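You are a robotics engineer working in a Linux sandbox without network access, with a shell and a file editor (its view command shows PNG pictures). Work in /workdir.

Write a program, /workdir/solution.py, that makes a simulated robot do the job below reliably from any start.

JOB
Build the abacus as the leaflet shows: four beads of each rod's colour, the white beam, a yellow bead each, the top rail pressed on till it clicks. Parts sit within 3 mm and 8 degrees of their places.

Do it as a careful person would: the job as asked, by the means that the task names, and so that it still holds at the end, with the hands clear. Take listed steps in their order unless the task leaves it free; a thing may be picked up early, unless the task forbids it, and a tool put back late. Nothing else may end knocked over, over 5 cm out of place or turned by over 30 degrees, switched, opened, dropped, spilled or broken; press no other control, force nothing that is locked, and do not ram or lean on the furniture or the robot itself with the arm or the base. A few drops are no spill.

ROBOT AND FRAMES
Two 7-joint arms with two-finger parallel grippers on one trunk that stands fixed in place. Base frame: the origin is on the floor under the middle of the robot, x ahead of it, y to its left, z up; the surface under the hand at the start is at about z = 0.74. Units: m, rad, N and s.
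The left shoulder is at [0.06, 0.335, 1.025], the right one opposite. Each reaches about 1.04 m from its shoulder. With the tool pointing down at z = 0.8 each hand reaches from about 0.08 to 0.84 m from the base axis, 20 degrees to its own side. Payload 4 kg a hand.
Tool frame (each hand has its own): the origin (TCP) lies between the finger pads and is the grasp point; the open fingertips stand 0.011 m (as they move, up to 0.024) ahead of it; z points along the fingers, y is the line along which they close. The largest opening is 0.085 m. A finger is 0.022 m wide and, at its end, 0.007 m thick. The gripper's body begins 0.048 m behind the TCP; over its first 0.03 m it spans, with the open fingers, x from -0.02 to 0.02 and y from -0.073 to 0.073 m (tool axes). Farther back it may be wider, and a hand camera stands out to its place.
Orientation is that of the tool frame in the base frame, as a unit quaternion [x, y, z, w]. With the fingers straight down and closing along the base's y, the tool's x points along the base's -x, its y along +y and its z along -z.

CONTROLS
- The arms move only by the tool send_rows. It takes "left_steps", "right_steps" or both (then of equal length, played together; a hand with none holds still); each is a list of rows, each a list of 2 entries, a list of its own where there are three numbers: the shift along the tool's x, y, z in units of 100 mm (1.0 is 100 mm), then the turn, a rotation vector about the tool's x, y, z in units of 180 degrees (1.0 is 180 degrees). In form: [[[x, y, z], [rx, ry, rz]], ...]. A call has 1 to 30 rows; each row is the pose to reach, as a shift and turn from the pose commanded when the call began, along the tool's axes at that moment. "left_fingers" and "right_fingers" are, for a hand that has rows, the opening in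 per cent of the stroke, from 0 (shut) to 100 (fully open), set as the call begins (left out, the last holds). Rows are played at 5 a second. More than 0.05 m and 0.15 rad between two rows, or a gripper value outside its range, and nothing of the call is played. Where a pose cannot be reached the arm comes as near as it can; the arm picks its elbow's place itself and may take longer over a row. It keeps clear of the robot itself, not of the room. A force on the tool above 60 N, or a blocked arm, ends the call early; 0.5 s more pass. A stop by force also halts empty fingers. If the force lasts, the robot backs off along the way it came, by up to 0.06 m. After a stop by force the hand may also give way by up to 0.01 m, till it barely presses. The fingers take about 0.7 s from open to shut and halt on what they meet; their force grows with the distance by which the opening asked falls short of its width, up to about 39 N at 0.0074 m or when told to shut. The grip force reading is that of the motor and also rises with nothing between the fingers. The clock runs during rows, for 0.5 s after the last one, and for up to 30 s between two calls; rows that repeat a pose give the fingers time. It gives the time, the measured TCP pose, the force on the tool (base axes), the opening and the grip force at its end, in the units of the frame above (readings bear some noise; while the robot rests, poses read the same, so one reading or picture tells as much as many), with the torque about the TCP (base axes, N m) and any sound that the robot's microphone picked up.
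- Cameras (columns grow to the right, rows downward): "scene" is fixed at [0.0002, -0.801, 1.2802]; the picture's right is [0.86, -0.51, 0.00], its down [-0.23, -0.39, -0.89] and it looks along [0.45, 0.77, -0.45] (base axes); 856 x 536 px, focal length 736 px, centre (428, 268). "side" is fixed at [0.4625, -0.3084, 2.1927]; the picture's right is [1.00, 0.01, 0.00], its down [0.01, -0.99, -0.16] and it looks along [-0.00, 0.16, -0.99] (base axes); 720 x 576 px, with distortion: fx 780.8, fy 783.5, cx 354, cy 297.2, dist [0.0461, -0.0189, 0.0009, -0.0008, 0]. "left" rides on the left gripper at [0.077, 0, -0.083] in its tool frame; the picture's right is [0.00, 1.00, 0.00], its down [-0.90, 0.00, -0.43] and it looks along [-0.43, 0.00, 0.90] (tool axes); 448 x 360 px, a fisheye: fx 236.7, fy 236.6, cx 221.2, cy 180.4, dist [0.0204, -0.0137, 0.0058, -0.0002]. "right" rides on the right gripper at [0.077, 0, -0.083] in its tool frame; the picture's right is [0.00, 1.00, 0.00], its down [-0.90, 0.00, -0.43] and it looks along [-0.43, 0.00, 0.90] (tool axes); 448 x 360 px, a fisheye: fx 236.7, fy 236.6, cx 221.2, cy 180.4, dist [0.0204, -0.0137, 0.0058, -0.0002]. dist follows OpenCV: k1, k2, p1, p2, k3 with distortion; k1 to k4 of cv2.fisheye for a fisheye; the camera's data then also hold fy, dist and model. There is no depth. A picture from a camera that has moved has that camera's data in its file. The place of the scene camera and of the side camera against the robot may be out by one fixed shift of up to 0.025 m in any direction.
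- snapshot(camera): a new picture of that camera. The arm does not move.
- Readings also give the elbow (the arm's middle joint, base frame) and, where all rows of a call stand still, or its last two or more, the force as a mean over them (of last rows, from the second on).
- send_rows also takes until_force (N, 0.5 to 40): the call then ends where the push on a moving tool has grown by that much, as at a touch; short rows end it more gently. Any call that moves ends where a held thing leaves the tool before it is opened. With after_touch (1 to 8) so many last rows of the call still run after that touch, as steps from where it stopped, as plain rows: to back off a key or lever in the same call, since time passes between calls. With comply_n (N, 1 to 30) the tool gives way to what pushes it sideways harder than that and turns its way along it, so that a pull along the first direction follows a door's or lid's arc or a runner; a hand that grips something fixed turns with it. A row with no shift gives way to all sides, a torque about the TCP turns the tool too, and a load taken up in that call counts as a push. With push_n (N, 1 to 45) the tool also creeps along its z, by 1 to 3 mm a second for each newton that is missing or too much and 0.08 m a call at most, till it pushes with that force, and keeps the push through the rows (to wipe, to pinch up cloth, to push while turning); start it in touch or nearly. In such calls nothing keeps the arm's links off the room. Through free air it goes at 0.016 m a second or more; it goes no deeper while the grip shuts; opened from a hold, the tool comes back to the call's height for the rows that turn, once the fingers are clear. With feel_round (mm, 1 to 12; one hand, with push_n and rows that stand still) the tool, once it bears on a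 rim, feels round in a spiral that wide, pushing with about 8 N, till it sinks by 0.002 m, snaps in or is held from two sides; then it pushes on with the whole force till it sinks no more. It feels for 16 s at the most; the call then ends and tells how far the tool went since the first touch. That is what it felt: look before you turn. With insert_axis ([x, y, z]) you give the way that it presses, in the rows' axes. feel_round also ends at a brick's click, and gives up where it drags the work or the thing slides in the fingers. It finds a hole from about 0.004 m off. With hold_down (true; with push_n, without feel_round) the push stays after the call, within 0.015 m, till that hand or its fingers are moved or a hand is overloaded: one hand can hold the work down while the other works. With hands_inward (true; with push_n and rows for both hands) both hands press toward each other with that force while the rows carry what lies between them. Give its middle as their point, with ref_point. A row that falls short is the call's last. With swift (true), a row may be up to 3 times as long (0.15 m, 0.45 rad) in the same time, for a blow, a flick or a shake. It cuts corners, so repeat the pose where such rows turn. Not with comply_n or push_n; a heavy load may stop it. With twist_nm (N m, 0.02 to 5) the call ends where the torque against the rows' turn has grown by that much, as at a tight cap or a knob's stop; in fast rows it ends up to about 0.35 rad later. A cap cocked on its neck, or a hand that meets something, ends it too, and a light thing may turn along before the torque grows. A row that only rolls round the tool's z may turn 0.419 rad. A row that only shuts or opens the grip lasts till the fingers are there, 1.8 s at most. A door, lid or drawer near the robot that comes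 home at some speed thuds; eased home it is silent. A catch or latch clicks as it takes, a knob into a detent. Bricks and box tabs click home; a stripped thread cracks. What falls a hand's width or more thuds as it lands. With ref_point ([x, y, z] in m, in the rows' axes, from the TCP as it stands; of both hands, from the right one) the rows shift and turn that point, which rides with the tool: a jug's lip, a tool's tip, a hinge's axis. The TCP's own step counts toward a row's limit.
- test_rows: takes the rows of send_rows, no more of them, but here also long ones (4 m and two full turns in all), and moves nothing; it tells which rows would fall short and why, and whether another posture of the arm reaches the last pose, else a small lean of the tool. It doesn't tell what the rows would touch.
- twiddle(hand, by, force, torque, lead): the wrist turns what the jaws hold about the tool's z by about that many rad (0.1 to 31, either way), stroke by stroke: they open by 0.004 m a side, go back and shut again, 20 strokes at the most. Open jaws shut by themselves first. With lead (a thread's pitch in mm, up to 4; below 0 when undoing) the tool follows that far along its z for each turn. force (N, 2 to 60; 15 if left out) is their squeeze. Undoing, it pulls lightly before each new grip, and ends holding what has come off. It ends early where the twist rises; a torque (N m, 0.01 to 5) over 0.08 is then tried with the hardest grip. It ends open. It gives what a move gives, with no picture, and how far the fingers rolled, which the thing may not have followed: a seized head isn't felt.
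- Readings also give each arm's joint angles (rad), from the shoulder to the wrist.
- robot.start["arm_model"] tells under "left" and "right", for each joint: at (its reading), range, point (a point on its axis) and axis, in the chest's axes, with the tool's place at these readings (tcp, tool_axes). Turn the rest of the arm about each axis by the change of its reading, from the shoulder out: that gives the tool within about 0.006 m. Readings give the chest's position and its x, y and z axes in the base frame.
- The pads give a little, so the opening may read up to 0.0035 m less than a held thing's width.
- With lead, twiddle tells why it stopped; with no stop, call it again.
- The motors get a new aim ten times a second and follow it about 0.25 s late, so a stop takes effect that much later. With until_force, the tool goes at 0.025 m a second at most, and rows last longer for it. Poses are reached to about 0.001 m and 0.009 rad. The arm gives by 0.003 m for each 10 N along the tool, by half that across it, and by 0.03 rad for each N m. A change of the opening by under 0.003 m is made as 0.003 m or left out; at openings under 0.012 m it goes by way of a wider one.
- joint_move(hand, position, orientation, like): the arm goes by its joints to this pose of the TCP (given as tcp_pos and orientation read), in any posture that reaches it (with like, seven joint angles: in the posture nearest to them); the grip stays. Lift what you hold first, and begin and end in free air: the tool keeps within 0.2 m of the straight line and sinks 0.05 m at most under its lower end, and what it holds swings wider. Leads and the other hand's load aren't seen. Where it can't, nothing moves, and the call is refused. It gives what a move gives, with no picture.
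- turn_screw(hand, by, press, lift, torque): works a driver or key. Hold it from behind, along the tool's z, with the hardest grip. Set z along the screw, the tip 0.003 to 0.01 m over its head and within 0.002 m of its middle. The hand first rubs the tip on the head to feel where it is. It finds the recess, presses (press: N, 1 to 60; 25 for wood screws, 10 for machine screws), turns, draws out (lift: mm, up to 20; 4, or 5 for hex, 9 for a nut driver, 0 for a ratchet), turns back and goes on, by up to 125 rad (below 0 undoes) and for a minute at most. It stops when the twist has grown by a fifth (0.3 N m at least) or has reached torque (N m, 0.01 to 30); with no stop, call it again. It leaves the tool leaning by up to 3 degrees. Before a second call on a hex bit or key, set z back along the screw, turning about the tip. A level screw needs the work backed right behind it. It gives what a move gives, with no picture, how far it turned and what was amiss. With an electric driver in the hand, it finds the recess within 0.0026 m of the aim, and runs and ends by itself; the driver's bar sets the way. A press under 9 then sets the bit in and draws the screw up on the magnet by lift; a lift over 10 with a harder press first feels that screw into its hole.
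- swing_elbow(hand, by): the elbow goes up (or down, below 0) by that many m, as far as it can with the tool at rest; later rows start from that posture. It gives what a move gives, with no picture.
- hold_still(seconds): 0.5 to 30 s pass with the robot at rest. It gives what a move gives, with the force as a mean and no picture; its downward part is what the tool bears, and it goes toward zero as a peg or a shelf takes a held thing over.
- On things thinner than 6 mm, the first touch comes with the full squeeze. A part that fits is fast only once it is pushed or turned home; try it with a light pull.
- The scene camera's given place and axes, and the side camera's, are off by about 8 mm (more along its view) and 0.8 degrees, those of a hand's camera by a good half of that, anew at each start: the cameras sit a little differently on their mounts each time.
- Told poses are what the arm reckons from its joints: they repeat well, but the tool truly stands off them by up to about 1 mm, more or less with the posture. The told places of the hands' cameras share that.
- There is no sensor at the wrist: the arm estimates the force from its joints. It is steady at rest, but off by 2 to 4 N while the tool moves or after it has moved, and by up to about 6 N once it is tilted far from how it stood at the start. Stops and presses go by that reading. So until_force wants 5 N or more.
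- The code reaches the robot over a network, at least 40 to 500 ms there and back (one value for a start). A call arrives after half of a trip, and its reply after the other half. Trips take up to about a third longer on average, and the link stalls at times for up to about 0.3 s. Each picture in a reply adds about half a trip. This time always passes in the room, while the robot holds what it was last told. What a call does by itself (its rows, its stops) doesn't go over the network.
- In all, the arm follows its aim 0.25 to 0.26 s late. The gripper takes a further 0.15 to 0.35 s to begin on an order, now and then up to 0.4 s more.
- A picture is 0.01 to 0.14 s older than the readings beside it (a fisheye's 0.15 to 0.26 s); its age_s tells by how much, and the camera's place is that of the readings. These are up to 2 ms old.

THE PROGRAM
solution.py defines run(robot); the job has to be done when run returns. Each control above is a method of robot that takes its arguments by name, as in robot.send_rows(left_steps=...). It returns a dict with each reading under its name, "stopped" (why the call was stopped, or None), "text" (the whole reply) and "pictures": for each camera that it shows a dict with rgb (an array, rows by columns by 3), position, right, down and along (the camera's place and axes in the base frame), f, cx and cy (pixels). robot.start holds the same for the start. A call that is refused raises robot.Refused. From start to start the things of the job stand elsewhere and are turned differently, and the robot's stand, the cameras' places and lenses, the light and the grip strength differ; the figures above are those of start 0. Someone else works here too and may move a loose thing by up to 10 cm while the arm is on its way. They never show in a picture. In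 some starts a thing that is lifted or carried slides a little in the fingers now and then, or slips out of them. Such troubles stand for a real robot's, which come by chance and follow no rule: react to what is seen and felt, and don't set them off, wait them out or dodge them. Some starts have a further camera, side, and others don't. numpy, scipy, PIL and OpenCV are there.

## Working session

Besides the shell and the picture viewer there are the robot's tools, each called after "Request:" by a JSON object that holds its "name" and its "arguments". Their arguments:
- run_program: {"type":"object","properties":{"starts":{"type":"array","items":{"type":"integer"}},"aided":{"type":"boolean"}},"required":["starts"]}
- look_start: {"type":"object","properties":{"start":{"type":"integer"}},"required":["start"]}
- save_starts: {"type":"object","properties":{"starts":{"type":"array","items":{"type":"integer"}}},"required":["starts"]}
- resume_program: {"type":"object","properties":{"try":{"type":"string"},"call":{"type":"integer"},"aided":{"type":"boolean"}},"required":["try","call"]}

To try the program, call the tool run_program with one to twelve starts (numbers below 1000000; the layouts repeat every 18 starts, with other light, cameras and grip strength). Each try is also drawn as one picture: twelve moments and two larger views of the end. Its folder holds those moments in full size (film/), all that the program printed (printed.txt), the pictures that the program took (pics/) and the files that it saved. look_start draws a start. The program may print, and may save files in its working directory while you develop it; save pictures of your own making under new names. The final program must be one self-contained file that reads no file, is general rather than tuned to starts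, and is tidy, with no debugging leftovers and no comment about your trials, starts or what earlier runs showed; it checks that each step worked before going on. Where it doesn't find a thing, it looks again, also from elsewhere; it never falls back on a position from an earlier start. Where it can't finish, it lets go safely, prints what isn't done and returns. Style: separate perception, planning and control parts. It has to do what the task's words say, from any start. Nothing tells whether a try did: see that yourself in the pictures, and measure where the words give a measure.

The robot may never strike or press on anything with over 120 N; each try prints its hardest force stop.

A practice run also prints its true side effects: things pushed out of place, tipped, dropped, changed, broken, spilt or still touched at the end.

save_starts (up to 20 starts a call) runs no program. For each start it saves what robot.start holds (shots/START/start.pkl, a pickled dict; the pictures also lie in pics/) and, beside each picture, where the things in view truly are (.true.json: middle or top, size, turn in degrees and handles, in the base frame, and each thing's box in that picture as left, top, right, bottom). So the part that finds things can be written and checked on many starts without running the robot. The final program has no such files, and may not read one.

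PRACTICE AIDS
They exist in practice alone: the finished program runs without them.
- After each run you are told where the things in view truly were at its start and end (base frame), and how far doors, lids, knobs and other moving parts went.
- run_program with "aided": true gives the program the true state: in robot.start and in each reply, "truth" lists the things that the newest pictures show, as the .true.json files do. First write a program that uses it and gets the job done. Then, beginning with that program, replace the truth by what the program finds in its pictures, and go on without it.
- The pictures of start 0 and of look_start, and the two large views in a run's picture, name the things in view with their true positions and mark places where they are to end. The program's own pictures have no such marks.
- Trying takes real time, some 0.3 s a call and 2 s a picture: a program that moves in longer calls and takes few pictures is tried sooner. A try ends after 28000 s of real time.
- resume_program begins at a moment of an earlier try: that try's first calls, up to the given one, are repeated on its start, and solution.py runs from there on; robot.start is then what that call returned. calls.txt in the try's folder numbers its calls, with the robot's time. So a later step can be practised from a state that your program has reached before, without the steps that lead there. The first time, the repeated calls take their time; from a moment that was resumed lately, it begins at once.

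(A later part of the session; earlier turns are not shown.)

```bash
cd /workdir && cat src/60_arm.py src/70_plan.py
```

```text
# ============================================================================
# Planning
# ============================================================================

ROW_LENGTH, ROW_TURN = 0.035, 0.13
TRAVEL_Z = TABLE_Z + RAIL_TOP + 0.015
APPROACH = 0.06


def pointing_down(place, yaw, lean=(0, 0, 0)):
    """A tool pose; the lean is a rotation vector in the tool's axes."""
    return frame(place, turn(UP * yaw) @ FINGERS_DOWN @ turn(lean))


def yaw_and_lean(pose):
    lean = turn_between(-pose[2, :3], UP)
    return yaw_of(pose[:3, :3] @ lean.T @ FINGERS_DOWN), rotvec(lean)


def backed(pose, distance):
    return shifted(pose, -distance * pose[:3, 2])


def glide(start, end, laps=0, step=ROW_LENGTH):
    """The poses from start to end, a row apart; laps adds whole turns about the upright."""
    (yaw, lean), (end_yaw, end_lean) = yaw_and_lean(start), yaw_and_lean(end)
    shift, swing, sway = end[:3, 3] - start[:3, 3], wrap(end_yaw - yaw) + 2 * np.pi * laps, end_lean - lean
    rows = max(1, int(np.ceil(max(np.linalg.norm(shift) / step, (abs(swing) + np.linalg.norm(sway)) / ROW_TURN))))
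    return [pointing_down(start[:3, 3] + shift * k, yaw + swing * k, lean + sway * k)
            for k in np.arange(1, rows + 1) / rows]


class Arm:
    """The kinematics of one arm."""

    MOST_STRETCH, LEAST_STRETCH = 0.98, 0.35
    MOST_TILT = 65 * DEG
    ROLL_PER_YAW = 0.88
    EASY_POSTURE = [0.0, 0.2, 0.0, 1.7, 0.0, 1.2, 0.0]

    def __init__(self, start, name):
        model = start["arm_model"][name]
        chest = frame(start["chest position"], Rotation.from_matrix(np.transpose(start["chest axes"])).as_matrix())
        self.side = 1 if name == "left" else -1
        self.angles, self.limits = np.array(model["at"]), np.array(model["range"])
        self.points, self.axes = apply(chest, model["point"]), unit(model["axis"]) @ chest[:3, :3].T
        self.tool = chest @ frame(model["tcp"], Rotation.from_matrix(np.transpose(model["tool_axes"])).as_matrix())
        self.shoulder, elbow, wrist = self.points[[1, 3, 5]]
        self.span = np.linalg.norm(elbow - self.shoulder) + np.linalg.norm(wrist - elbow)
        self.hand_length = np.linalg.norm(self.tool[:3, 3] - wrist)
        self.parked = pointing_down((0.42, 0.36 * self.side, 1.06), np.pi)

    def forward(self, angles):
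        """The tool's pose, and a point and the axis of each joint."""
        carry, points, axes = np.eye(4), [], []
        for point, axis, change in zip(self.points, self.axes, angles - self.angles):
            points.append(apply(carry, point))
            axes.append(carry[:3, :3] @ axis)
            spin = turn(axis * change)
            carry = carry @ frame(point - spin @ point, spin)
        return carry @ self.tool, np.array(points), np.array(axes)

    def elbows(self, angles, path):
        """The elbow's places while the tool follows the path by least joint motion; None if it cannot."""
        elbows = []
        for goal in path:
            for _ in range(6):
                tool, points, axes = self.forward(angles)
                error = np.r_[goal[:3, 3] - tool[:3, 3], rotvec(goal[:3, :3] @ tool[:3, :3].T)]
                if np.abs(error).max() < 2 * MM:
                    break
                slopes = np.vstack([np.cross(axes, tool[:3, 3] - points).T, axes.T])
                angles = angles + slopes.T @ np.linalg.solve(slopes @ slopes.T + 1e-6 * np.eye(6), error)
            else:
                return None
            if np.any((angles < self.limits[:, 0] + 0.05) | (angles > self.limits[:, 1] - 0.05)):
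                return None
            elbows.append(points[3])
        return np.array(elbows)

    def wrist(self, poses):
        """The wrist's place as seen from the shoulder."""
        return poses[..., :3, 3] - self.hand_length * poses[..., :3, 2] - self.shoulder

    def bearing(self, poses):
        wrist = self.wrist(poses)
        return np.arctan2(wrist[..., 1], wrist[..., 0])

    def strain(self, poses):
        """How awkward tool poses are for this arm; infinite out of reach."""
        stretch = np.linalg.norm(self.wrist(poses), axis=-1) / self.span
        roll = wrap(np.arctan2(poses[..., 0, 1], -poses[..., 1, 1]) - self.bearing(poses))
        tilt = np.arccos(np.clip(-poses[..., 2, 2], -1, 1))
        across = -self.side * poses[..., 1, 3]
        cost = (2 * (roll / np.pi) ** 4 + (tilt / (45 * DEG)) ** 2 + 2 * ramp(across, 0, 0.3) ** 2
                + ramp(stretch, 0.93, self.MOST_STRETCH) ** 2 + 3 * ramp(stretch, 0.55, self.LEAST_STRETCH) ** 2)
        within = (stretch < self.MOST_STRETCH) & (stretch > self.LEAST_STRETCH) & (tilt < self.MOST_TILT)
        return np.where(within, cost, np.inf)

    def drawn_in(self, pose):
        """The pose, shifted level toward the shoulder as far as reach demands."""
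        wrist = self.wrist(pose)
        excess = np.hypot(*wrist[:2]) - np.sqrt((self.MOST_STRETCH * self.span) ** 2 - wrist[2] ** 2) + 0.1 * MM
        return shifted(pose, -unit(wrist * [1, 1, 0]) * max(excess, 0))

    def path(self, start, stops, roll):
        """Glides through the stops, turning the way round that the last joint, now at roll, has room for."""
        path = []
        for stop in stops:
            swing = wrap(yaw_and_lean(stop)[0] - yaw_and_lean(start)[0]) - (self.bearing(stop) - self.bearing(start))
            rolls = {laps: roll - self.side * self.ROLL_PER_YAW * (swing + 2 * np.pi * laps) for laps in (0, -1, 1)}
            laps = 0 if abs(rolls[0]) < 2.9 else min(rolls, key=lambda laps: abs(rolls[laps]))
            if max(offset(start, stop)) > 0.1 * MM or not path:
                path += glide(start, stop, laps)
            start, roll = stop, rolls[laps]
        return path


Grip = namedtuple("Grip", "cost hand body tool width opening")
Threading = namedtuple("Threading", "cost tool lift")
Handover = namedtuple("Handover", "cost offer taking width")
Drag = namedtuple("Drag", "cost hand body tool shift")


def cheapest(bounds, assess, patience=40):
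    """The option of least cost. The bounds are lower limits of the costs; assess gives an option or None."""
    best = None
    for index in np.argsort(bounds)[:patience]:
        if not np.isfinite(bounds[index]) or (best and best[0] <= bounds[index] + 0.05):
            break
        option = assess(index)
        if option and (best is None or option[0] < best[0]):
            best = option
    return best


@functools.lru_cache(maxsize=None)
def grip_table(name, side=0):
    """Tool poses in a part's frame that grip it from one side, and their costs, by way of gripping and by depth.

    The fingers close across the part. The tool may pitch about their line, and for a bar also roll a little.
    """
    width, height = section(name, side)
    if is_bead(name):
        spins, pitches, rolls = range(0, 360, 15), (*range(-60, 61, 12), 75, -75, 90), (0,)
        shifts, least_depth = {0: 0.0, 4: 0.3, -4: 0.3, 7: 1.0, -7: 1.0}, 0.0
    else:
        spins, pitches, rolls = (0, 180), (0, 12, -12, 24, -24), (0, 6, -6, 12, -12, 18, -18, 24, -24)
        shifts = {-10: 0.0, -30: 0.4, -50: 1.0, -70: 2.0, -85: 4.0, 40: 3.0, 75: 4.0}
        least_depth = 3 * MM - height / 2
    depths = height / 2 - np.arange(1, 10) * 1.5 * MM
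    poses, costs = [], []
    for spin, pitch, roll, shift in itertools.product(spins, pitches, rolls, shifts):
        tool = pointing_down((0, 0, 0), 0, rotvec(turn(Y * pitch * DEG) @ turn(X * roll * DEG)))
        tool = shifted(tool, shift * MM * (tool[:3, 0] if is_bead(name) else X))
        poses.append([spun(SIDES[side], spin * DEG) @ backed(tool, fingertip(width) - depth) for depth in depths])
        cost = shifts[shift] + (pitch / 30) ** 2 + (roll / 10) ** 2 + (depths[0] - depths) / (7.5 * MM)
        spare = depths - least_depth - width / 2 * abs(np.sin(roll * DEG))
        costs.append(np.where(spare > -1e-6, cost + 2 * ramp(spare, 3 * MM, 0), np.inf))
    return np.array(poses), np.array(costs)


def squared_hold(name, hold):
    """A part's pose in the tool frame, with the turns that make no difference to the part taken out."""
    if not is_bead(name):
        return hold
    z = hold[:3, 2] * (-1 if hold[2, 2] > 0 else 1)
    y = unit(Y - z[1] * z)
    return frame(hold[:3, 3], np.c_[np.cross(y, z), y, z])


def flat_hold(hold):
    """The hold of a bar once its sides lie flat against the pads."""
    across = hold[:3, np.abs(hold[1, :3]).argmax()]
    return frame(hold[:3, 3], turn_between(across * np.sign(across[1]), Y) @ hold[:3, :3])


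class Planner:
    """Chooses grips, places and paths. Only one hand is out at a time: the other is taken to be parked."""

    ARM_ROOM = 0.07
    REGRIP_COST = 4.0
    MOST_FALL = 0.088
    RELEASE_SLACK = 10 * MM
    MIDDLE = 0.5, 0.0
    MEETING_PLACE = 0.54, -0.2, TRAVEL_Z + 0.04

    def __init__(self, scene, hands):
        self.scene, self.hands = scene, hands
        self.failed_grips = []

    def fixtures(self, hand):
        """What a hand must keep well away from."""
        parked = [Body("hand", hand_solids(STROKE), other.arm.parked) for other in self.hands if other is not hand]
        return self.scene.standing + [self.scene.wall] + parked

    def raised(self, hand, pose):
        """The pose, lifted till the hand and its load clear everything on the table."""
        return hand.arm.drawn_in(shifted(pose, UP * max(0, TRAVEL_Z - lowest(hand.solids(), pose))))

    def can_follow(self, hand, path):
        """Whether the arm can take the tool along a path, with the elbow off the wall and the forearm off the base."""
        elbows = hand.arm.elbows(hand.angles, path)
        if elbows is None or elbows[:, 1].max() > max(self.scene.wall.place[1] - self.ARM_ROOM, elbows[0, 1] + 2 * MM):
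            return False
        wrists = hand.arm.shoulder + hand.arm.wrist(np.array(path))
        forearm = np.concatenate([wrists + share * (elbows - wrists) for share in (0.2, 0.4, 0.6, 0.8)])
        return all(solid.distance(apply(inverse(body.pose), forearm)).min() > self.ARM_ROOM
                   for body in self.scene.standing for solid in body.bulk)

    def route(self, hand, goal, then=()):
        """A free path for the hand to the goal, from where it can go on through the poses in then; or None."""
        over, onto = self.raised(hand, hand.aim), self.raised(hand, goal)
        inward = shifted(onto, hand.arm.parked[:3, 3] * [1, 0.5, 1] - onto[:3, 3])
        ways = [[over, onto, goal], [over, inward, onto, goal], [over, self.raised(hand, backed(goal, 0.1)), goal]]
        if flat_distance(hand.aim[:3, 3], goal[:3, 3]) < 0.12:
            ways.insert(0, [goal])
        bodies = self.fixtures(hand) + self.scene.loose + self.scene.floors
        bodies += [Body("hand", other.solids(), other.pose) for other in self.hands if other is not hand and other.held]
        for stops in ways:
            path = hand.arm.path(hand.aim, stops, hand.angles[6])
            checked = [hand.aim] + [pose for a, b in zip([hand.aim] + path, path) for pose in glide(a, b, step=0.015)]
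            gaps = clearance(hand.solids(), checked, bodies, 0.008)
            if gaps.min() > min(gaps[0], gaps[-1]) - 2 * MM and self.can_follow(hand, path + list(then)):
                return path
        return None

    def grip(self, hand, body, step):
        """The best grip of this hand on a lying part, or None."""
        best = self._grip(hand, body, step, 13 * MM, 0.0)
        if best is None or best.cost > 2.0:
            best = min(filter(None, (best, self._grip(hand, body, step, 7 * MM, 0.6))), default=None,
                       key=lambda grip: grip.cost)
        return best

    def _grip(self, hand, body, step, slack, extra):
        side = side_facing(body.name, body.pose)
        width = section(body.name, side)[0]
        solids, floors = hand_solids(width + slack), self.scene.floors
        table, costs = grip_table(body.name, side)
        tools = body.pose @ table
        costs = extra + costs + hand.arm.strain(tools)
        open_to = np.isfinite(costs)
        tips = solids[:2] + finger_solids(width)[:2]
        costs[open_to] += np.where(clearance(tips, tools[open_to], floors, 2 * MM) > 1.1 * MM, 0, np.inf)
        ways = np.flatnonzero(np.isfinite(costs).any(1))
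        depths = costs[ways].argmin(1)
        tools, costs, table = tools[ways, depths], costs[ways, depths], table[ways, depths]
        if not len(ways):
            return None

        lifted = tools + np.outer(np.r_[UP, 0], [0, 0, 0, 5 * MM])
        room = np.minimum(clearance(solids, tools, [other for other in self.scene.loose if other is not body], 0.008),
                          clearance(solids, lifted, floors, 0.008))
        berth = clearance(solids, tools, self.fixtures(hand), 0.02)
        costs += np.where((room > MM) & (berth > 4 * MM), 3 * (1 - room / 0.008) ** 2 + 2 * (1 - berth / 0.02) ** 2, np.inf)
        costs += 0.15 * np.linalg.norm(tools[:, :3, 1] - hand.pose[:3, 1], axis=1)
        for failed in self.failed_grips:
            alike = np.linalg.norm(tools[:, :3, 3] - failed[:3, 3], axis=1) < 0.02
            costs += 1.5 * alike * (tools[:, :3, 1] @ failed[:3, 1]) ** 8
        holds = [squared_hold(body.name, inverse(pose)) for pose in table]
        _, samples, groups = np.unique(np.round([(*hold[:3, 2], hold[0, 3]) for hold in holds], 2) + 0.0, axis=0,
                                       return_index=True, return_inverse=True)
        grouped = [np.where(groups == group, costs, np.inf) for group in range(len(samples))]

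        def assess_tool(index):
            before = backed(tools[index], APPROACH)
            approach = glide(before, tools[index], step=0.01)
            if (clearance(solids, approach, self.fixtures(hand) + self.scene.loose, 0.008).min() > 0.5 * MM
                    and self.route(hand, hand.arm.drawn_in(before), approach)):
                return Grip(costs[index], hand, body, tools[index], width, width + slack)
            return None

        def assess_hold(group):
            grip = cheapest(grouped[group], assess_tool, 8)
            return grip and grip._replace(cost=grip.cost + self._onward(hand, holds[grouped[group].argmin()], step))

        return cheapest([alike.min() + min(self._seatings(hand, holds[sample], step)[1].min(), self.REGRIP_COST)
                         for alike, sample in zip(grouped, samples)], assess_hold, 15)

    def _onward(self, hand, hold, step):
        """What it costs to get a part that is held so to its seat, if need be by way of another grip."""
        threading = self.threading(hand, hold, step)
        return min(threading.cost, self.REGRIP_COST) if threading else self.REGRIP_COST

    def _seatings(self, hand, hold, step):
        """The tool's poses that have a part, held so, in its seat, and how awkward each is."""
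        spins = np.arange(0, 360, 15 if is_bead(step.name) else 180) * DEG
        tools = self.scene.base.pose @ step.seat @ np.array([upright((0, 0, 0), spin) for spin in spins]) @ inverse(hold)
        over_rods = frame(UP * (RAIL_TOP + 5 * MM + KINDS[step.name].height / 2 - step.seat[2, 3])) @ tools
        return tools, hand.arm.strain(over_rods) + 0.5 * np.sin(spins) ** 2

    def threading(self, hand, hold, step, like=None):
        """How to bring a part that is held so to its seat: the tool's pose there, and how far above to let go.

        Given an earlier plan to be like, it keeps to that unless another is clearly better.
        """
        kind, bead = KINDS[step.name], is_bead(step.name)
        if abs(hold[1, 2]) > np.sin((15 if bead else 3) * DEG):
            return None
        top = TRAVEL_Z - TABLE_Z + kind.height / 2 - step.seat[2, 3]
        most = min(self.MOST_FALL, ROD_TOP - 0.02 + kind.height / 2 - step.seat[2, 3]) if bead else 0.0
        tools, bounds = self._seatings(hand, hold, step)
        if like:
            bounds += [0.5 * (offset(tool, like.tool)[1] > 8 * DEG) for tool in tools]
        lifts = np.linspace(top, 0, int(top / (3 * MM)) + 1)
        solids = hand_solids(kind.width + self.RELEASE_SLACK)

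        def assess(index):
            descent = [shifted(tools[index], UP * lift) for lift in lifts]
            free = np.logical_and.accumulate(clearance(solids, descent, self.fixtures(hand), 4 * MM) > 3 * MM)
            if not free[0] or lifts[free][-1] > most:
                return None
            fall = lifts[free][-1]
            return Threading(bounds[index] + bead * ramp(fall, most - 0.025, most + 1e-6), tools[index], fall)

        return cheapest(bounds, assess)

    def resting(self, hand, step):
        """The tool's pose that lays the held part on a free spot of the table, handy for a better grip; or None."""
        name, hold = step.name, hand.hold
        kind = KINDS[name]
        plain = [(other, pitch, inverse(pointing_down((0, 0, 0), 0, Y * pitch * DEG) @ frame(-UP * 0.016)))
                 for other in self.hands for pitch in (0, 12, 24)]
        taker, _, best_hold = min(plain, key=lambda way: way[1] / 50 + self._onward(way[0], way[2], step))
        spins = np.arange(0, 360, 30) * DEG
        spots = itertools.product(np.arange(0.33, 0.66, 0.025), np.arange(-0.4, 0.41, 0.025))
        rests = np.array([upright((x, y, TABLE_Z + kind.height / 2), spin) for x, y in spots for spin in spins])
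        level = upright((0, 0, 0)) @ inverse(hold)
        excess = max(0, angle_between(level[:3, 2], -UP) - 35 * DEG)
        tipped = frame(axes=turn(unit(np.cross(level[:3, 2], -UP)) * excess))
        solids = hand_solids(kind.width + self.RELEASE_SLACK) + finger_solids(kind.width)
        floor = min(lowest(kind.solids, tipped), lowest(solids, tipped @ level) - MM)
        tools = rests @ shifted(tipped @ level, UP * (-kind.height / 2 - floor))

        length = (kind.width if is_bead(name) else BAR_LENGTH) / 2 / MM
        footprint = [box((-length, -kind.width / 2 / MM, -5), (length, kind.width / 2 / MM, 20))]
        costs = hand.arm.strain(tools) + np.minimum(taker.arm.strain(rests @ inverse(best_hold)),
                                                    taker.arm.strain(rests @ spun(np.eye(4), np.pi) @ inverse(best_hold)))
        costs += 2 * np.linalg.norm(tools[:, :2, 3] - hand.pose[:2, 3], axis=1)
        costs[rests[:, 0, 3] - np.abs(rests[:, 0, 0]) * length * MM < 0.3] = np.inf
        open_to = np.isfinite(costs)
        room = clearance(footprint, rests[open_to], self.scene.loose + self.scene.boards, 0.04)
        berth = clearance(footprint, rests[open_to], self.scene.standing, 0.11)
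        costs[open_to] += np.where((room > 0.015) & (berth > 0.05), 2 * (1 - room / 0.04) + 3 * (1 - berth / 0.11), np.inf)

        def assess(index):
            tool = tools[index]
            above = shifted(tool, UP * APPROACH)
            if (clearance(solids, [tool], self.fixtures(hand) + self.scene.loose)[0] > 0.008
                    and self.route(hand, above, glide(above, tool))):
                return costs[index], tool
            return None

        best = cheapest(costs, assess)

    def dragging(self, hand, bead):
        """How the shut fingertips, set on a bead's top, draw it into the open; or None."""
        top = bead.place + UP * (bead.place[2] - lowest(bead.bulk, bead.pose))
        tools = np.array([pointing_down(top, yaw * DEG, Y * pitch * DEG)
                          @ frame((np.clip(pitch, -11, 11) * MM, 0, -fingertip(0.0)))
                          for yaw in range(0, 360, 15) for pitch in (0, 20, -20, 35, -35, 50, -50, 62)])
        solids, others = hand_solids(0.0), [body for body in self.scene.loose if body is not bead]
        obstacles = self.fixtures(hand) + others
        room = clearance(solids, tools, obstacles + self.scene.floors, 0.012)
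        strains = np.where(room > 3 * MM, hand.arm.strain(tools) + 2 * (1 - room / 0.012), np.inf)

        shifts = [turn(UP * way * DEG) @ X * length for way in range(0, 360, 15) for length in (0.04, 0.07, 0.1)]
        prospects = []
        for shift in shifts:
            track = [shifted(bead.pose, shift * share + UP * 2 * MM) for share in np.linspace(0, 1, 11)]
            gaps, end = clearance(bead.bulk, track, obstacles + self.scene.floors, MM), track[-1][:3, 3]
            berth = clearance(bead.bulk, track[-1:], self.scene.standing, 0.1)[0]
            space = clearance(bead.bulk, track[-1:], others, 0.025)[0]
            prospects.append(np.inf if gaps.min() < gaps[0] - MM else
                             2 * (1 - berth / 0.1) + 2 * (1 - space / 0.025) + 10 * flat_distance(end, self.MIDDLE))

        def assess(index):
            tool, shift = tools[index // len(shifts)], shifts[index % len(shifts)]
            start, end = shifted(tool, UP * 6 * MM), shifted(tool, shift)
            path = glide(backed(start, APPROACH), start, step=0.01) + glide(tool, end, step=0.01)
            if (clearance(solids, path + [backed(end, APPROACH / 2)], obstacles, 4 * MM).min() > 3 * MM
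                    and self.route(hand, backed(start, APPROACH), path)):
                return Drag(costs[index], hand, bead, tool, shift)
            return None

        costs = np.add.outer(strains, prospects).ravel()
        return cheapest(costs, assess, 200)

    def handover(self, giver, taker):
        """How a bar is turned by a quarter toward its top: the giver's pose, and the taker's in the bar's frame."""
        name, options = giver.held, []
        offers = [pointing_down(self.MEETING_PLACE, yaw * DEG, X * roll * DEG)
                  for yaw in range(0, 360, 20) for roll in (45, -45)]
        for side in (1, 3) if side_facing(name, giver.hold, -UP) == 2 else (0,):
            table, costs = grip_table(name, side)
            takings, costs = table[np.arange(len(table)), costs.argmin(1)], costs.min(1)
            for offer in offers:
                tools = offer @ giver.hold @ takings
                own_sides = taker.arm.side * (offer[1, 2] - tools[:, 1, 2]) > 1.0
                apart = own_sides & (np.linalg.norm(tools[:, :3, 3] - offer[:3, 3], axis=1) > 0.06)
                totals = np.where(apart, costs + giver.arm.strain(offer) + taker.arm.strain(tools), np.inf)
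                options.append(Handover(totals.min(), offer, takings[totals.argmin()], section(name, side)[0]))

        def assess(index):
            option = options[index]
            tool = option.offer @ giver.hold @ option.taking
            approach = glide(backed(tool, APPROACH), tool, step=0.01)
            offering = Body("hand", hand_solids(STROKE / 2), option.offer)
            if (clearance(hand_solids(STROKE / 2), approach, [offering] + self.scene.standing).min() > 0.015
                    and self.route(giver, option.offer)
                    and self.can_follow(taker, taker.arm.path(taker.aim, approach[:1], taker.angles[6]) + approach)):
                return option
            return None

        return cheapest([option.cost for option in options], assess)

    def lookout(self, hand, step, tool):
        """From where the hand sees both the held part and the rods: above the seat, or with a bar beside it."""
        pose, across = self.raised(hand, tool), self.scene.base.pose[:3, 1]
        if is_bead(step.name):
            return pose
        return hand.arm.drawn_in(shifted(pose, -0.1 * across * np.sign(across @ hand.arm.wrist(pose))))

    def inspections(self, hand, seat):
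        """Poses that look at a seat from either side of the row of rods, the handier one first."""
        sides = []
        for side in (1, -1):
            place = apply(self.scene.base.pose, (seat[0, 3], side * 0.1, 0))
            poses = [self.raised(hand, pointing_down(place, yaw_of(self.scene.base.pose) + spin)) for spin in (0, np.pi)]
            pose = min(poses, key=lambda pose: hand.arm.strain(pose) + offset(pose, hand.pose)[1] / np.pi)
            sides.append((np.linalg.norm(hand.arm.wrist(pose)) + flat_distance(pose[:3, 3], place), side, pose))
        return [pose for _, _, pose in sorted(sides)]

    def pressing(self, hand, point):
        """The tool's pose, as upright as reach allows, with the shut fingertips at a point."""
        outward = unit((point - hand.arm.shoulder) * [1, 1, 0])
        yaw = np.arctan2(outward[1], outward[0]) + np.pi
        tools = [backed(pointing_down(point, yaw, Y * lean * DEG), fingertip(0.0)) for lean in range(0, 36, 5)]
        return next((tool for tool in tools if np.isfinite(hand.arm.strain(shifted(tool, UP * 0.02)))), None)
```

```bash
cd /workdir && cat src/80_control.py
```

```text
# ============================================================================
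# Control
# ============================================================================

class Mishap(Exception):
    """Something did not go as planned."""


class Slip(Mishap):
    """The part has left the fingers."""

    def __init__(self, hand):
        super().__init__(f"it slipped out of the {hand.name} hand")
        self.hand = hand


class Missing(Mishap):
    """A thing is not to be found, or cannot be got at."""


class Hand:
    """One arm with its gripper and its camera. The hold is the pose of the held part in the tool frame."""

    def __init__(self, robot, name):
        self.robot, self.name = robot, name
        self.arm, self.mount = Arm(robot.start, name), Mount()
        self.held, self.hold, self.hold_is_sure = None, None, False
        self.clicks = 0
        self._read(robot.start)

    def _read(self, reply):
        self.aim = self.pose = frame(reply[f"{self.name}_tcp_pos"],
                                     Rotation.from_quat(reply[f"{self.name}_orientation"]).as_matrix())
        self.angles = np.array(reply[f"{self.name}_joint angles"])
        self.opening = max(0.0, reply[f"{self.name}_width"])
        self.clicks += any(sound in str(reply.get("heard")) for sound in ("snap", "click"))

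    def _call(self, control, **arguments):
        try:
            reply = control(**arguments)
        except self.robot.Refused as refusal:
            raise Mishap(f"the {self.name} arm refuses a move ({refusal})") from refusal
        self._read(reply)
        if self.held and self.opening < KINDS[self.held].height / 2:
            self.held = None
            raise Slip(self)
        return reply

    def solids(self):
        load = [solid.moved(self.hold) for solid in KINDS[self.held].solids if not solid.mark] if self.held else []
        return hand_solids(self.opening) + load

    def look(self):
        picture = self.robot.snapshot(camera=self.name)["pictures"][self.name]
        return View(picture, self.mount, self.pose, self.opening)

    def play(self, path, fingers=None, **limits):
        """Moves through the poses; tells whether the last was reached. The limits are those of send_rows."""
        path = list(path) + [path[-1]]
        if fingers is not None:
            limits[f"{self.name}_fingers"] = float(np.clip(100 * fingers / STROKE, 0, 100))
        while path:
            poses = list(itertools.takewhile(lambda pose: offset(self.aim, pose)[1] < 2.8, path[:30]))
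            path = path[len(poses):]
            rows = [[(10 * local[:3, 3]).tolist(), (rotvec(local[:3, :3]) / np.pi).tolist()]
                    for local in inverse(self.aim) @ np.array(poses)]
            stopped = self._call(self.robot.send_rows, **{f"{self.name}_steps": rows}, **limits)["stopped"]
            if stopped and "as much as was asked" not in stopped:
                raise Mishap(stopped)
            distance, angle = offset(self.pose, poses[-1])
            if stopped or distance > 3.5 * MM or angle > 2 * DEG:
                return False
            halfway = turn(rotvec(self.pose[:3, :3] @ poses[-1][:3, :3].T) / 2) @ poses[-1][:3, :3]
            self.aim = frame((self.pose[:3, 3] + poses[-1][:3, 3]) / 2, halfway)
        return True

    def move(self, goal, step=ROW_LENGTH, **options):
        return self.play(glide(self.aim, goal, step=step), **options)

    def set_fingers(self, opening):
        self.play([self.aim], opening)

    def push_down(self, force, **options):
        rows = {f"{self.name}_steps": np.zeros((8, 2, 3)).tolist()}
        self._call(self.robot.send_rows, **rows, push_n=force, insert_axis=(-self.pose[2, :3]).tolist(), **options)

    def let_go(self):
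        self.held = None
        self.set_fingers(self.opening + Planner.RELEASE_SLACK)

    def lift_elbow(self):
        self._call(self.robot.swing_elbow, hand=self.name, by=0.25)

    def unwind(self):
        """Brings the arm from any posture into an easy one, with the hand parked."""
        parked = self.arm.parked
        if self.pose[2, 3] < parked[2, 3] - 0.04:
            self.move(self.arm.drawn_in(shifted(self.aim, UP * (parked[2, 3] - self.aim[2, 3]))))
        self.lift_elbow()
        self._call(self.robot.joint_move, hand=self.name, position=parked[:3, 3].tolist(), like=Arm.EASY_POSTURE,
                   orientation=Rotation.from_matrix(parked[:3, :3]).as_quat().tolist())


class Builder:
    """Does the steps of the leaflet, checks each and makes good what goes wrong."""

    TRIES = 20
    # Viewpoints of the left hand as x, y, z, yaw and pitch; the right hand's are their mirror images.
    SURVEY = ((0.42, 0.33, 1.0, 180, 0), (0.6, 0.33, 0.98, 180, 22), (0.58, 0.24, 0.98, 100, 0),
              (0.45, 0.08, 1.0, 140, 0), (0.58, 0.1, 0.98, 160, 25), (0.5, 0.22, 0.98, 255, 0))
    SECOND_SURVEY = ((0.33, 0.1, 0.97, 120, 0), (0.35, 0.38, 0.97, 100, 15), (0.6, 0.38, 0.97, 110, 15),
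                     (0.66, 0.4, 0.97, 185, 30), (0.66, 0.2, 0.97, 200, 30), (0.6, 0.0, 0.97, 130, 25),
                     (0.5, 0.05, 0.97, 230, 0))
    # Where to aim after so many misses, in mm along and across the row of rods.
    NUDGES = ((0, 0), (0, 0), (1.4, 0), (-1.4, 0), (0, 1.4), (0, -1.4), (0, 0), (1.7, 1.7), (-1.7, -1.7),
              (1.7, -1.7), (-1.7, 1.7), (2.8, 0), (-2.8, 0), (0, 2.8), (0, -2.8))

    def __init__(self, robot):
        self.robot = robot
        self.hands = [Hand(robot, "left"), Hand(robot, "right")]
        self.scene = Scene()
        self.planner = Planner(self.scene, self.hands)
        self.steps = leaflet_steps(ROD_COLOURS)
        self.hand, self.misses = self.hands[0], 0

    # Getting about

    def travel(self, hand, goal, fingers=None):
        for other in self.hands:
            if other is not hand:
                self.park(other)
        self.go(hand, goal, fingers)

    def go(self, hand, goal, fingers=None):
        for remedy in (hand.lift_elbow, hand.unwind, None):
            for _ in range(2):
                path = self.planner.route(hand, goal)
                if path and hand.play(path, fingers):
                    return
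                if not path:
                    break
            if remedy:
                hand.move(self.planner.raised(hand, hand.aim))
                remedy()
        raise Mishap(f"the {hand.name} hand finds no way to {goal[:3, 3].round(2)}")

    def park(self, hand):
        if max(offset(hand.pose, hand.arm.parked)) > 0.03:
            self.go(hand, hand.arm.parked)
            if abs(hand.angles[2]) > 0.5:
                hand.unwind()

    # Looking

    def tour(self, hand, poses):
        views = []
        for pose in (self.planner.raised(hand, pose) for pose in poses):
            try:
                if np.isfinite(hand.arm.strain(pose)):
                    self.travel(hand, pose)
                    if not hand.held and hand.opening < STROKE - 0.01:
                        hand.set_fingers(STROKE)
                    views.append(hand.look())
            except Mishap as mishap:
                print(f"A viewpoint is left out: {mishap}.")
        return views

    def views_round(self, hand, place, radius=0.07):
        """Pictures of a place from four sides."""
        place = place * [1, 1, 0] + UP * TRAVEL_Z
        bearing = hand.arm.bearing(pointing_down(place, 0))
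        return self.tour(hand, [pointing_down(place, bearing + yaw * hand.arm.side * DEG) @ frame(X * out)
                                for yaw, out in ((180, -0.15), (270, radius), (180, radius), (90, radius))])

    def survey(self, viewpoints, hands=None):
        return [view for hand in hands or self.hands for view in self.tour(hand, [
            pointing_down((x, y * hand.arm.side, z), yaw * hand.arm.side * DEG, Y * pitch * DEG)
            for x, y, z, yaw, pitch in viewpoints])]

    def get_to_know(self):
        """Finds the base, calibrates the cameras on it and finds all else."""
        for hand in self.hands:
            hand.unwind()
        views = []
        for viewpoints in (self.SURVEY, self.SECOND_SURVEY):
            views += self.survey(viewpoints)
            if self.scene.base or self.scene.place_base(views):
                self.scene.place_room(views)
            if self.scene.leaflet:
                break
        if self.scene.base is None:
            raise Missing("the base is nowhere to be seen")
        for hand in reversed(self.hands):
            views += self.views_round(hand, self.scene.base.place, 0.0)
        self.scene.calibrate(views)
        self.scene.place_room(views)
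        self.scene.take_stock(views)

    def find_base_again(self, hand):
        """Looks for a base that is not where it was."""
        print("The base does not show where it was: looking for it.")
        views = self.views_round(hand, self.scene.base.place)
        if not (self.scene.place_base(views) or self.scene.place_base(views + self.survey(self.SURVEY, [hand]))):
            raise Missing("the base is nowhere to be seen")

    def measure_hold(self, hand, views):
        """Measures how the part is held, in the hand's own view and in any others; gives the part."""
        held = part(hand.held, hand.pose @ hand.hold)
        if is_bead(held.name):
            held.solids = held.bulk + BEAD_RINGS
        screens = [view.hand for view in views] if len(views) > 1 else []
        hand.hold_is_sure = find_in_hand(held, views, self.scene.standing + screens) > 0.5
        if hand.hold_is_sure:
            hand.hold = squared_hold(hand.held, inverse(hand.pose) @ held.pose)
        return held

    def look(self, hand, screens=()):
        """Takes a picture, and measures in it how the part is held and where the base stands.

        Gives the view, or None if the hand had to go and look for the base, and the held part as a list.
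        """
        view, held = hand.look(), []
        if hand.held:
            held = [self.measure_hold(hand, [view])]
        if self.scene.check_base(view, held + list(screens)) is False:
            self.find_base_again(hand)
            return None, held
        return view, held

    def look_round(self, hand, place):
        """Finds the parts round a place anew."""
        views = self.views_round(hand, place)
        if views:
            self.scene.search(views, place, 0.15)

    def choose_grip(self, step, favourite=None):
        """The best grip on any part that the step can use; looks for such parts anew where there is none."""
        if favourite and favourite.body in self.scene.loose:
            grip = self.planner.grip(favourite.hand, favourite.body, step)
            if grip:
                return grip
        views = []
        for viewpoints in ((), self.SURVEY, self.SECOND_SURVEY):
            if viewpoints:
                print(f"{step.title}: none that a hand can grip is known, looking again.")
                for hand in self.hands:
                    views += self.survey(viewpoints, [hand]) + self.views_round(hand, self.scene.base.place)
                self.scene.place_base(views)
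                self.scene.take_stock(views)
            grips = [self.planner.grip(hand, body, step) for body in self.scene.parts(step.name) for hand in self.hands]
            if any(grips):
                return min(filter(None, grips), key=lambda grip: grip.cost)
            drags = [self.planner.dragging(hand, body)
                     for body in self.scene.parts(step.name) for hand in self.hands if is_bead(step.name)]
            if any(drags):
                self.drag(min(filter(None, drags), key=lambda drag: drag.cost))
                raise Mishap("it lay where no hand could grip it")
        raise Missing("none is found that a hand can grip")

    # Handling

    def drag(self, plan):
        """Sets the shut fingertips on a bead, draws it along and looks where it has got to."""
        hand, start = plan.hand, shifted(plan.tool, UP * 6 * MM)
        self.travel(hand, backed(start, APPROACH), 0.0)
        if hand.move(start, step=5 * MM, until_force=9):
            if not hand.move(shifted(plan.tool, -UP * 6 * MM), step=1.5 * MM, until_force=6):
                pressed = shifted(hand.aim, -UP * 2.5 * MM)
                hand.play([pressed] + glide(pressed, shifted(pressed, plan.shift), step=5 * MM), until_force=20)
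        hand.play([shifted(hand.aim, UP * 6 * MM)])
        hand.move(backed(hand.aim, APPROACH / 2))
        self.look_round(hand, plan.body.place + plan.shift / 2)

    def home_in(self, step):
        """Brings a hand before a part, looking at it from high up and from close by; gives the grip."""
        grip, views = None, []
        for _ in range(10):
            grip = self.choose_grip(step, grip)
            hand = grip.hand
            before = hand.arm.drawn_in(backed(grip.tool, APPROACH))
            distance, angle = offset(hand.pose, before)
            if views and distance < 0.01 and angle < 10 * DEG:
                return grip
            if not views or flat_distance(hand.pose[:3, 3], before[:3, 3]) > 0.09:
                before, views = self.planner.raised(hand, before), []
            self.travel(hand, before, grip.opening)
            view, _ = self.look(hand)
            views = views[-1:] + [view] if view else []
            if views:
                self.scene.review(views, grip.body.place, 0.1)
        raise Mishap("it does not stay put")

    def grasp(self, grip):
        """Brings the fingers round the part and shuts them; goes back with open fingers if that fails."""
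        hand, body, before = grip.hand, grip.body, grip.hand.aim
        near = backed(grip.tool, APPROACH / 2)
        try:
            hand.play(glide(before, near) + glide(near, grip.tool, step=5 * MM), grip.opening, until_force=9)
            if offset(hand.pose, grip.tool)[0] > 2.5 * MM:
                raise Mishap("the fingers met something on their way to it")
            if not self.scene.still_there(body, hand.look()):
                raise Mishap("it does not show between the fingers")
            hand.set_fingers(0.0)
            excess = hand.opening - grip.width
            if not -4 * MM < excess < 7 * MM:
                hand.set_fingers(grip.opening)
                raise Mishap("the fingers did not close on it as they should")
        except Mishap:
            hand.move(before)
            raise
        hold = squared_hold(body.name, inverse(hand.pose) @ body.pose)
        hand.held, hand.hold = body.name, hold if is_bead(body.name) or excess > 1.2 * MM else flat_hold(hold)
        hand.hold[1, 3] = 0.0

    def pick(self, step):
        """Picks up a part for the step; gives the hand that holds it."""
        for hand in self.hands:
            if abs(hand.angles[2]) > 0.9:
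                self.park(hand)
        grip = self.home_in(step)
        hand = grip.hand
        try:
            self.grasp(grip)
        except Mishap:
            self.planner.failed_grips.append(grip.tool)
            self.look_round(hand, grip.body.place)
            raise
        self.scene.loose.remove(grip.body)
        hand.move(hand.arm.drawn_in(shifted(hand.aim, UP * APPROACH)), step=0.015)
        return hand

    def put_down(self, hand, step):
        """Lays the held part on a free spot of the table."""
        for seen in (False, False, False, True):
            tool = self.planner.resting(hand, step)
            if tool is None:
                raise Mishap("there is no free spot to lay it on")
            above = shifted(tool, UP * APPROACH)
            if seen or flat_distance(hand.pose[:3, 3], tool[:3, 3]) < 0.03:
                break
            self.travel(hand, self.planner.raised(hand, above))
            view, held = self.look(hand)
            if view:
                self.scene.review([view], tool[:3, 3], 0.12, held)
        self.travel(hand, shifted(tool, UP * 0.025))
        hand.move(tool, step=2 * MM, until_force=6)
        body = upside_up(part(step.name, hand.pose @ hand.hold))
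        hand.let_go()
        hand.move(above)
        body.pose = lying_pose(body, self.scene.boards)
        self.scene.loose.append(body)

    def hand_over(self, giver):
        """Lets the other hand take a bar that is not held by its top."""
        taker = next(hand for hand in self.hands if hand is not giver)
        self.park(taker)
        plan = self.planner.handover(giver, taker)
        if plan is None:
            raise Mishap("the hands find no way to turn it over")
        self.go(giver, plan.offer)
        views, opening = [giver.look()], plan.width + 0.018
        side = side_facing(giver.held, giver.hold, -UP)
        taker.set_fingers(opening)
        self.go(taker, backed(self.measure_hold(giver, views).pose @ plan.taking, APPROACH))
        bar = self.measure_hold(giver, views + [taker.look()])
        if side_facing(giver.held, giver.hold, -UP) == side:
            self.grasp(Grip(plan.cost, taker, bar, bar.pose @ plan.taking, plan.width, opening))
            giver.let_go()
            giver.move(backed(giver.aim, APPROACH))

    def line_up(self, hand, step):
        """Carries the part to the rods and measures both there; gives the plan for the rest, or None."""
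        measured, plan = False, None
        for _ in range(6):
            plan = self.planner.threading(hand, hand.hold, step, plan)
            if plan is None:
                return None
            goal = self.planner.lookout(hand, step, plan.tool)
            distance, angle = offset(hand.pose, goal)
            if measured and distance < 0.012 and angle < 6 * DEG:
                return plan if hand.hold_is_sure else None
            self.travel(hand, goal)
            measured = self.look(hand)[0] is not None
        raise Mishap("it does not stay lined up")

    def thread(self, hand, step, plan):
        """Lowers the held part over the rods as far as the hand can go, and lets go of it."""
        tool = shifted(plan.tool, self.scene.base.pose[:3, :2] @ self.NUDGES[self.misses % len(self.NUDGES)] * MM)
        tips = ROD_TOP + KINDS[step.name].height / 2 - step.seat[2, 3]
        entry, inside, end = (shifted(tool, UP * max(lift, plan.lift)) for lift in (tips + 6 * MM, tips - 8 * MM, 0))
        over = self.planner.raised(hand, tool)
        if offset(hand.pose, over)[0] > 0.02:
            self.travel(hand, over)
        path = glide(hand.aim, entry) + [entry] + glide(entry, inside, step=2 * MM) + glide(inside, end, step=5 * MM)
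        if not hand.play(path, until_force=7):
            caught = tool[2, 3] + tips - 4 * MM
            if hand.pose[2, 3] > caught and not is_bead(step.name):
                hand.push_down(9, feel_round=3)
            if hand.pose[2, 3] > caught:
                self.misses += 1
                hand.move(over)
                raise Mishap("it met the tip of a rod")
            hand.move(shifted(hand.aim, UP * (end[2, 3] - hand.aim[2, 3])), step=2 * MM, until_force=10)
        hand.let_go()
        hand.move(self.planner.raised(hand, hand.aim))

    def press_home(self, hand):
        """Presses on the rail's middle with shut fingers, harder each time, till it has clicked."""
        tool = self.planner.pressing(hand, apply(self.scene.base.pose, UP * RAIL_TOP))
        if tool is None:
            raise Mishap("it is out of reach")
        self.travel(hand, hand.arm.drawn_in(shifted(tool, UP * 0.03)), 0.0)
        touched = not hand.move(shifted(tool, -UP * 0.006), step=2 * MM, until_force=6)
        if touched and hand.pose[2, 3] < tool[2, 3] + 6 * MM:
            for force in (15, 30, 45):
                hand.push_down(force)
                if hand.clicks:
                    break
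        hand.move(shifted(hand.aim, UP * 0.05))

    def is_seated(self, hand, step):
        """Looks at the step's seat, from a second side too if the first does not show the part in it."""
        for pose in self.planner.inspections(hand, step.seat):
            self.travel(hand, pose)
            view, _ = self.look(hand, [self.scene.seated(step)])
            if view and self.scene.shows_seated(step, view):
                return True
        return False

    def deliver(self, step):
        """Takes a part to the step's rods, or a step nearer to a grip that allows it; tells whether it may be there."""
        hand = self.hand = next((hand for hand in self.hands if hand.held), None) or self.pick(step)
        plan = self.line_up(hand, step)
        if plan:
            hand.clicks = 0
            self.thread(hand, step, plan)
        elif side_facing(step.name, hand.hold, -UP):
            self.hand_over(hand)
        else:
            self.put_down(hand, step)
        return bool(plan)

    def finish(self, step):
        """Makes sure that a delivered part is in its seat; where it is not, looks for it. Tells whether it is."""
        hand = self.hand
        for _ in range(3):
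            if step.name == "rail":
                self.press_home(hand)
            if not self.is_seated(hand, step):
                print(f"{step.title}: it does not show in its seat.")
                self.look_round(hand, self.scene.seated(step).place)
                return False
            if step.name != "rail" or hand.clicks:
                return True
        raise Missing("it does not click")

    def do_step(self, step):
        """Brings one part to its seat; tells whether it is there."""
        self.misses, delivered, fell_at = 0, False, None
        for _ in range(self.TRIES):
            try:
                if fell_at is not None and not delivered:
                    self.look_round(self.hand, fell_at)
                fell_at = None
                if delivered or self.deliver(step):
                    delivered = True
                    if self.finish(step):
                        return True
                    delivered = False
            except Slip as slip:
                print(f"{step.title}: {slip}.")
                self.hand, fell_at = slip.hand, slip.hand.pose[:3, 3]
                delivered = flat_distance(fell_at, self.scene.seated(step).place) < 0.03
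            except Missing:
                if is_bead(step.name) and self.is_seated(self.hand, step):
                    return True
                raise
            except Mishap as mishap:
                print(f"{step.title}: {mishap}.")
        return False

    def build(self):
        """Does the steps in their order, as far as it can."""
        self.get_to_know()
        self.steps = leaflet_steps(self.scene.dots)
        while self.steps and self.do_step(self.steps[0]):
            self.scene.build_in(self.steps.pop(0))

    def clear_hands(self):
        """Lays down what is still held and parks the hands."""
        for hand in sorted(self.hands, key=lambda hand: not hand.held):
            try:
                if hand.held:
                    self.put_down(hand, self.steps[0])
                self.park(hand)
            except Mishap as mishap:
                print(f"The {hand.name} hand stays where it is: {mishap}.")


def run(robot):
    builder = Builder(robot)
    try:
        builder.build()
    except Mishap as mishap:
        print(f"Giving up: {mishap}.")
    builder.clear_hands()
    undone = [step.title for step in builder.steps]
    print("Not done: " + ", ".join(undone) + "." if undone else "The abacus is built.")
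```

```bash
cd /workdir && cat dev/t49.py; echo ------; cat dev/t50.py; echo ------; cat dev/t51.py; echo -----; cat dev/t35.py; echo ----; cat dev/lib.py; cat dev/build.sh
```

```text
exec(open('/workdir/dev/t35.py').read().split("if __name__")[0])
r,b=offline('020_start24',302)
ims=[]
for n in (348,350,352):
    v=r.view(n); sc=r.scene(n+1); ims.append(overlay(v,sc.parts('rail')+sc.boards,[sc.base],S=2))
tile(ims,2)
------
exec(open('/workdir/dev/t35.py').read().split("if __name__")[0])
r,b=offline('020_start24',302); step=b.steps[-1]; rail=b.scene.parts('rail')[0]; h=b.hands[1]
print(rail.place,[x.place for x in b.scene.boards])
import collections
for dx in (0,-2,2,5,10):
  row=[]
  for dy in (0,-3,3,10,20):
    body=part('rail',shifted(rail.pose,np.array([dx,dy,0])*MM)); b.scene.loose=[body]
    g=b.planner.grip(h,body,step); row.append(g and (round(g.cost,1),(inverse(g.tool)@body.pose)[:3,3].round(3)/MM,np.round(yaw_and_lean(g.tool)[1][:2]/DEG)))
  print(dx,row)
body=rail; b.scene.loose=[body]
table,costs=grip_table('rail',0); tools=body.pose@table; c=costs+h.arm.strain(tools); print('reach',np.isfinite(c).any(1).sum())
for slack in (13*MM,7*MM):
    solids=hand_solids(0.026+slack); ok=np.isfinite(c); cc=c.copy()
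    cc[ok]+=np.where(clearance(solids[:2]+finger_solids(0.026)[:2],tools[ok],b.scene.floors,2*MM)>1.1*MM,0,np.inf)
    ways=np.flatnonzero(np.isfinite(cc).any(1)); print('floors',len(ways))
    for w in ways[np.argsort(cc[ways].min(1))][:10]:
        t=tools[w,cc[w].argmin()]; before=backed(t,APPROACH); app=glide(before,t,step=0.01)
        print('  ',round(cc[w].min(),1),(inverse(t)@body.pose)[:3,3]/MM,np.hstack(yaw_and_lean(t))/DEG,'berth',clearance(solids,[t],b.planner.fixtures(h)),'lift',clearance(solids,[shifted(t,UP*5*MM)],b.scene.floors,0.008)/MM,bool(b.planner.route(h,h.arm.drawn_in(before),app)),bool(b.planner.route(h,h.arm.drawn_in(before))),np.linalg.norm(h.arm.wrist(t))/h.arm.span)
print(rail.pose.round(3), side_facing('rail',rail.pose)); print(r.states[max(k for k in r.states if k<=302)]['loose'])
------
exec(open('/workdir/dev/lib.py').read())
for d in sorted(glob.glob(f'/workdir/runs/{sys.argv[1]}*')):
    if not os.path.exists(d+'/states.pkl'): continue
    S=pickle.load(open(d+'/states.pkl','rb')); seen=set(); out=[]
    for n,st in sorted(S.items()):
        base=Body('base',base_solids(st['dots']),st['base'],[s.moved(x.seat) for x in leaflet_steps(st['dots'])[:st['built']] for s in KINDS[x.name].solids if not s.mark])
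        left=Counter(s.name for s in leaflet_steps(st['dots'])[st['built']:]); have=Counter(nm for nm,_ in st['loose'])
        for nm,p in st['loose']:
            key=(nm,)+tuple((p[:3,3]*100).round())
            if key in seen: continue
            gap=clearance(part(nm,p).bulk,[p],[base,Body('l',LEAFLET,st['leaflet'])])[0]
            if gap<0 or (not is_bead(nm) and abs(tilt_of(p)/DEG-90*round(tilt_of(p)/DEG/90))>6):
                seen.add(key); out.append(f"{n} {nm} {(apply(inverse(st['base']),p[:3,3])/MM).round()} tilt {tilt_of(p)/DEG:.0f} gap {gap/MM:.0f}")
        for nm in have:
            if have[nm]>left[nm] and ('x',nm) not in seen: seen.add(('x',nm)); out.append(f'{n} surplus {nm} '+str([(p[:3,3]/MM).round() for q,p in st['loose'] if q==nm]))
    print(os.path.basename(d)); [print('    ',o) for o in out]
-----
exec(open('/workdir/dev/lib.py').read())
def offline(name,n):
    r=Run(name); sc=r.scene(n)
    class R: start=r.start
    b=Builder(R); b.scene=sc; b.planner.scene=sc; b.steps=leaflet_steps(sc.dots)
    for h in b.hands:
        h.mount=r.mounts[h.name]
        h._read(next(l[2] for l in r.log[4::-1] if l[0]!='snapshot'))
    return r,b
def show(g): return g and f'{g.hand.name} {g.cost:.2f} {g.tool[:3,3]} {np.hstack(yaw_and_lean(g.tool))/DEG} hold {(inverse(g.tool)@g.body.pose)[:3,3]/MM} {getattr(g,"shift","")}'
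if __name__=='__main__':
  for name,n,k in (('014_start7',220,11),('014_start7',300,11),('014_start9',128,3),('014_start9',77,2)):
    r,b=offline(name,n); step=b.steps[k]; print(name,n,step.title,[h.pose[:3,3] for h in b.hands])
    for body in b.scene.parts(step.name):
        for h in b.hands:
            t=time.process_time(); g=b.planner.grip(h,body,step); print('  grip',body.place,show(g),round(time.process_time()-t,1))
            t=time.process_time(); g=b.planner.dragging(h,body); print('  drag',show(g),round(time.process_time()-t,1))
----
import pickle,glob,json,time,sys
for _f in sorted(glob.glob('/workdir/src/[1-8]*.py')): exec(compile(open(_f).read(),_f,'exec'))
np.set_printoptions(precision=2,suppress=True,linewidth=200)
def overlay(view,bodies,others=(),S=3,reach=2.0,crop=None):
    im=cv2.resize(view.rgb[...,::-1].clip(0,255).astype('uint8'),None,fx=S,fy=S,interpolation=cv2.INTER_CUBIC)
    for b in bodies:
        t=Trace(view,b,list(bodies)+list(others),reach)
        for p,n,o,s in zip(t.pixels,t.normals,t.offsets,t.strengths):
            q=(p+0.5)*S-0.5
            cv2.circle(im,tuple(np.round(q*16).astype(int)),14,(0,255,0) if s>0.15 and abs(o)<1 else ((0,200,255) if s>0.15 else (255,0,255)),-1,cv2.LINE_AA,4)
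    if crop: im=im[crop[1]*S:crop[3]*S,crop[0]*S:crop[2]*S]
    return im
def tile(ims,n,path='/workdir/dev/a.png'):
    h=max(i.shape[0] for i in ims);w=max(i.shape[1] for i in ims)
    ims=[np.pad(i,((0,h-i.shape[0]),(0,w-i.shape[1]),(0,0))) for i in ims]
    while len(ims)%n: ims.append(np.zeros_like(ims[0]))
    cv2.imwrite(path,np.vstack([np.hstack(ims[i:i+n]) for i in range(0,len(ims),n)]))
def truth(start):
    th={}
    for f in glob.glob(f'/workdir/shots/{start%18}/pics/*.true.json'):
        for t in json.load(open(f))['things']: th[(t['name'],tuple(t['centre']))]=t
    return list(th.values())
import re,os
class Run:
    """Views of a recorded run by call number."""
    def __init__(s,name):
        s.dir=glob.glob(f'/workdir/runs/{name}*')[0]; s.log=pickle.load(open(s.dir+'/log.pkl','rb')); s.start=s.log[0][2]
        s.text=open(s.dir+'/debug.txt').read(); s.mounts={'left':Mount(),'right':Mount()}
        if os.path.exists(s.dir+'/states.pkl'): s.states=pickle.load(open(s.dir+'/states.pkl','rb'))
        else: s.states={}
        m=re.search(r'calibrate \S+ (.*)',s.text)
        if m:
            for h,(p,r) in zip(('left','right'),eval(m.group(1),{'array':np.array})): s.mounts[h].pose=frame(p*MM,turn(r*DEG))
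        if s.states:
            for h,p in s.states[max(s.states)]['mounts'].items(): s.mounts[h].pose=p
        files=[f for f in sorted(glob.glob(s.dir+'/pics/*.png'),key=lambda f:int(os.path.basename(f).split('_')[0])) if not os.path.basename(f).startswith('000')]
        s.snaps=[i for i,l in enumerate(s.log) if l[0]=='snapshot']; s.files=dict(zip(s.snaps,files))
    def view(s,n):
        h=s.log[n][1]['camera']; pic=dict(s.log[n][2]['pictures'][h]); pic['rgb']=cv2.imread(s.files[n])[...,::-1]
        r=next(l[2] for l in s.log[n::-1] if h+'_tcp_pos' in l[2])
        return View(pic,s.mounts[h],frame(r[h+'_tcp_pos'],Rotation.from_quat(r[h+'_orientation']).as_matrix()),max(0,r[h+'_width']))
    def scene(s,n):
        st=s.states[max(k for k in s.states if k<=n)]; sc=Scene(); sc.dots=st['dots']; sc.wall.pose=st['wall']
        sc.base=Body('base',base_solids(sc.dots),st['base']); sc.leaflet=st['leaflet'] is not None and Body('leaflet',LEAFLET,st['leaflet']) or None
        for step in leaflet_steps(sc.dots)[:st['built']]: sc.build_in(step)
        sc.boards=[Body('board',BOARD,p) for p in st['boards']]; sc.loose=[part(n,p) for n,p in st['loose']]
        return sc
def crop_at(view,point,w=40,h=40):
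    u,v=view.project(np.array([point]))[0].round().astype(int); u=np.clip(u,w,view.width-w); v=np.clip(v,h,view.height-h); return (u-w,v-h,u+w,v+h)
#!/bin/sh
cd /workdir; cat src/[1-8]*.py > solution.py
for f in "$@"; do cat dev/$f.py >> solution.py; done
python -c "import ast;ast.parse(open('solution.py').read())"; wc -l solution.py
```

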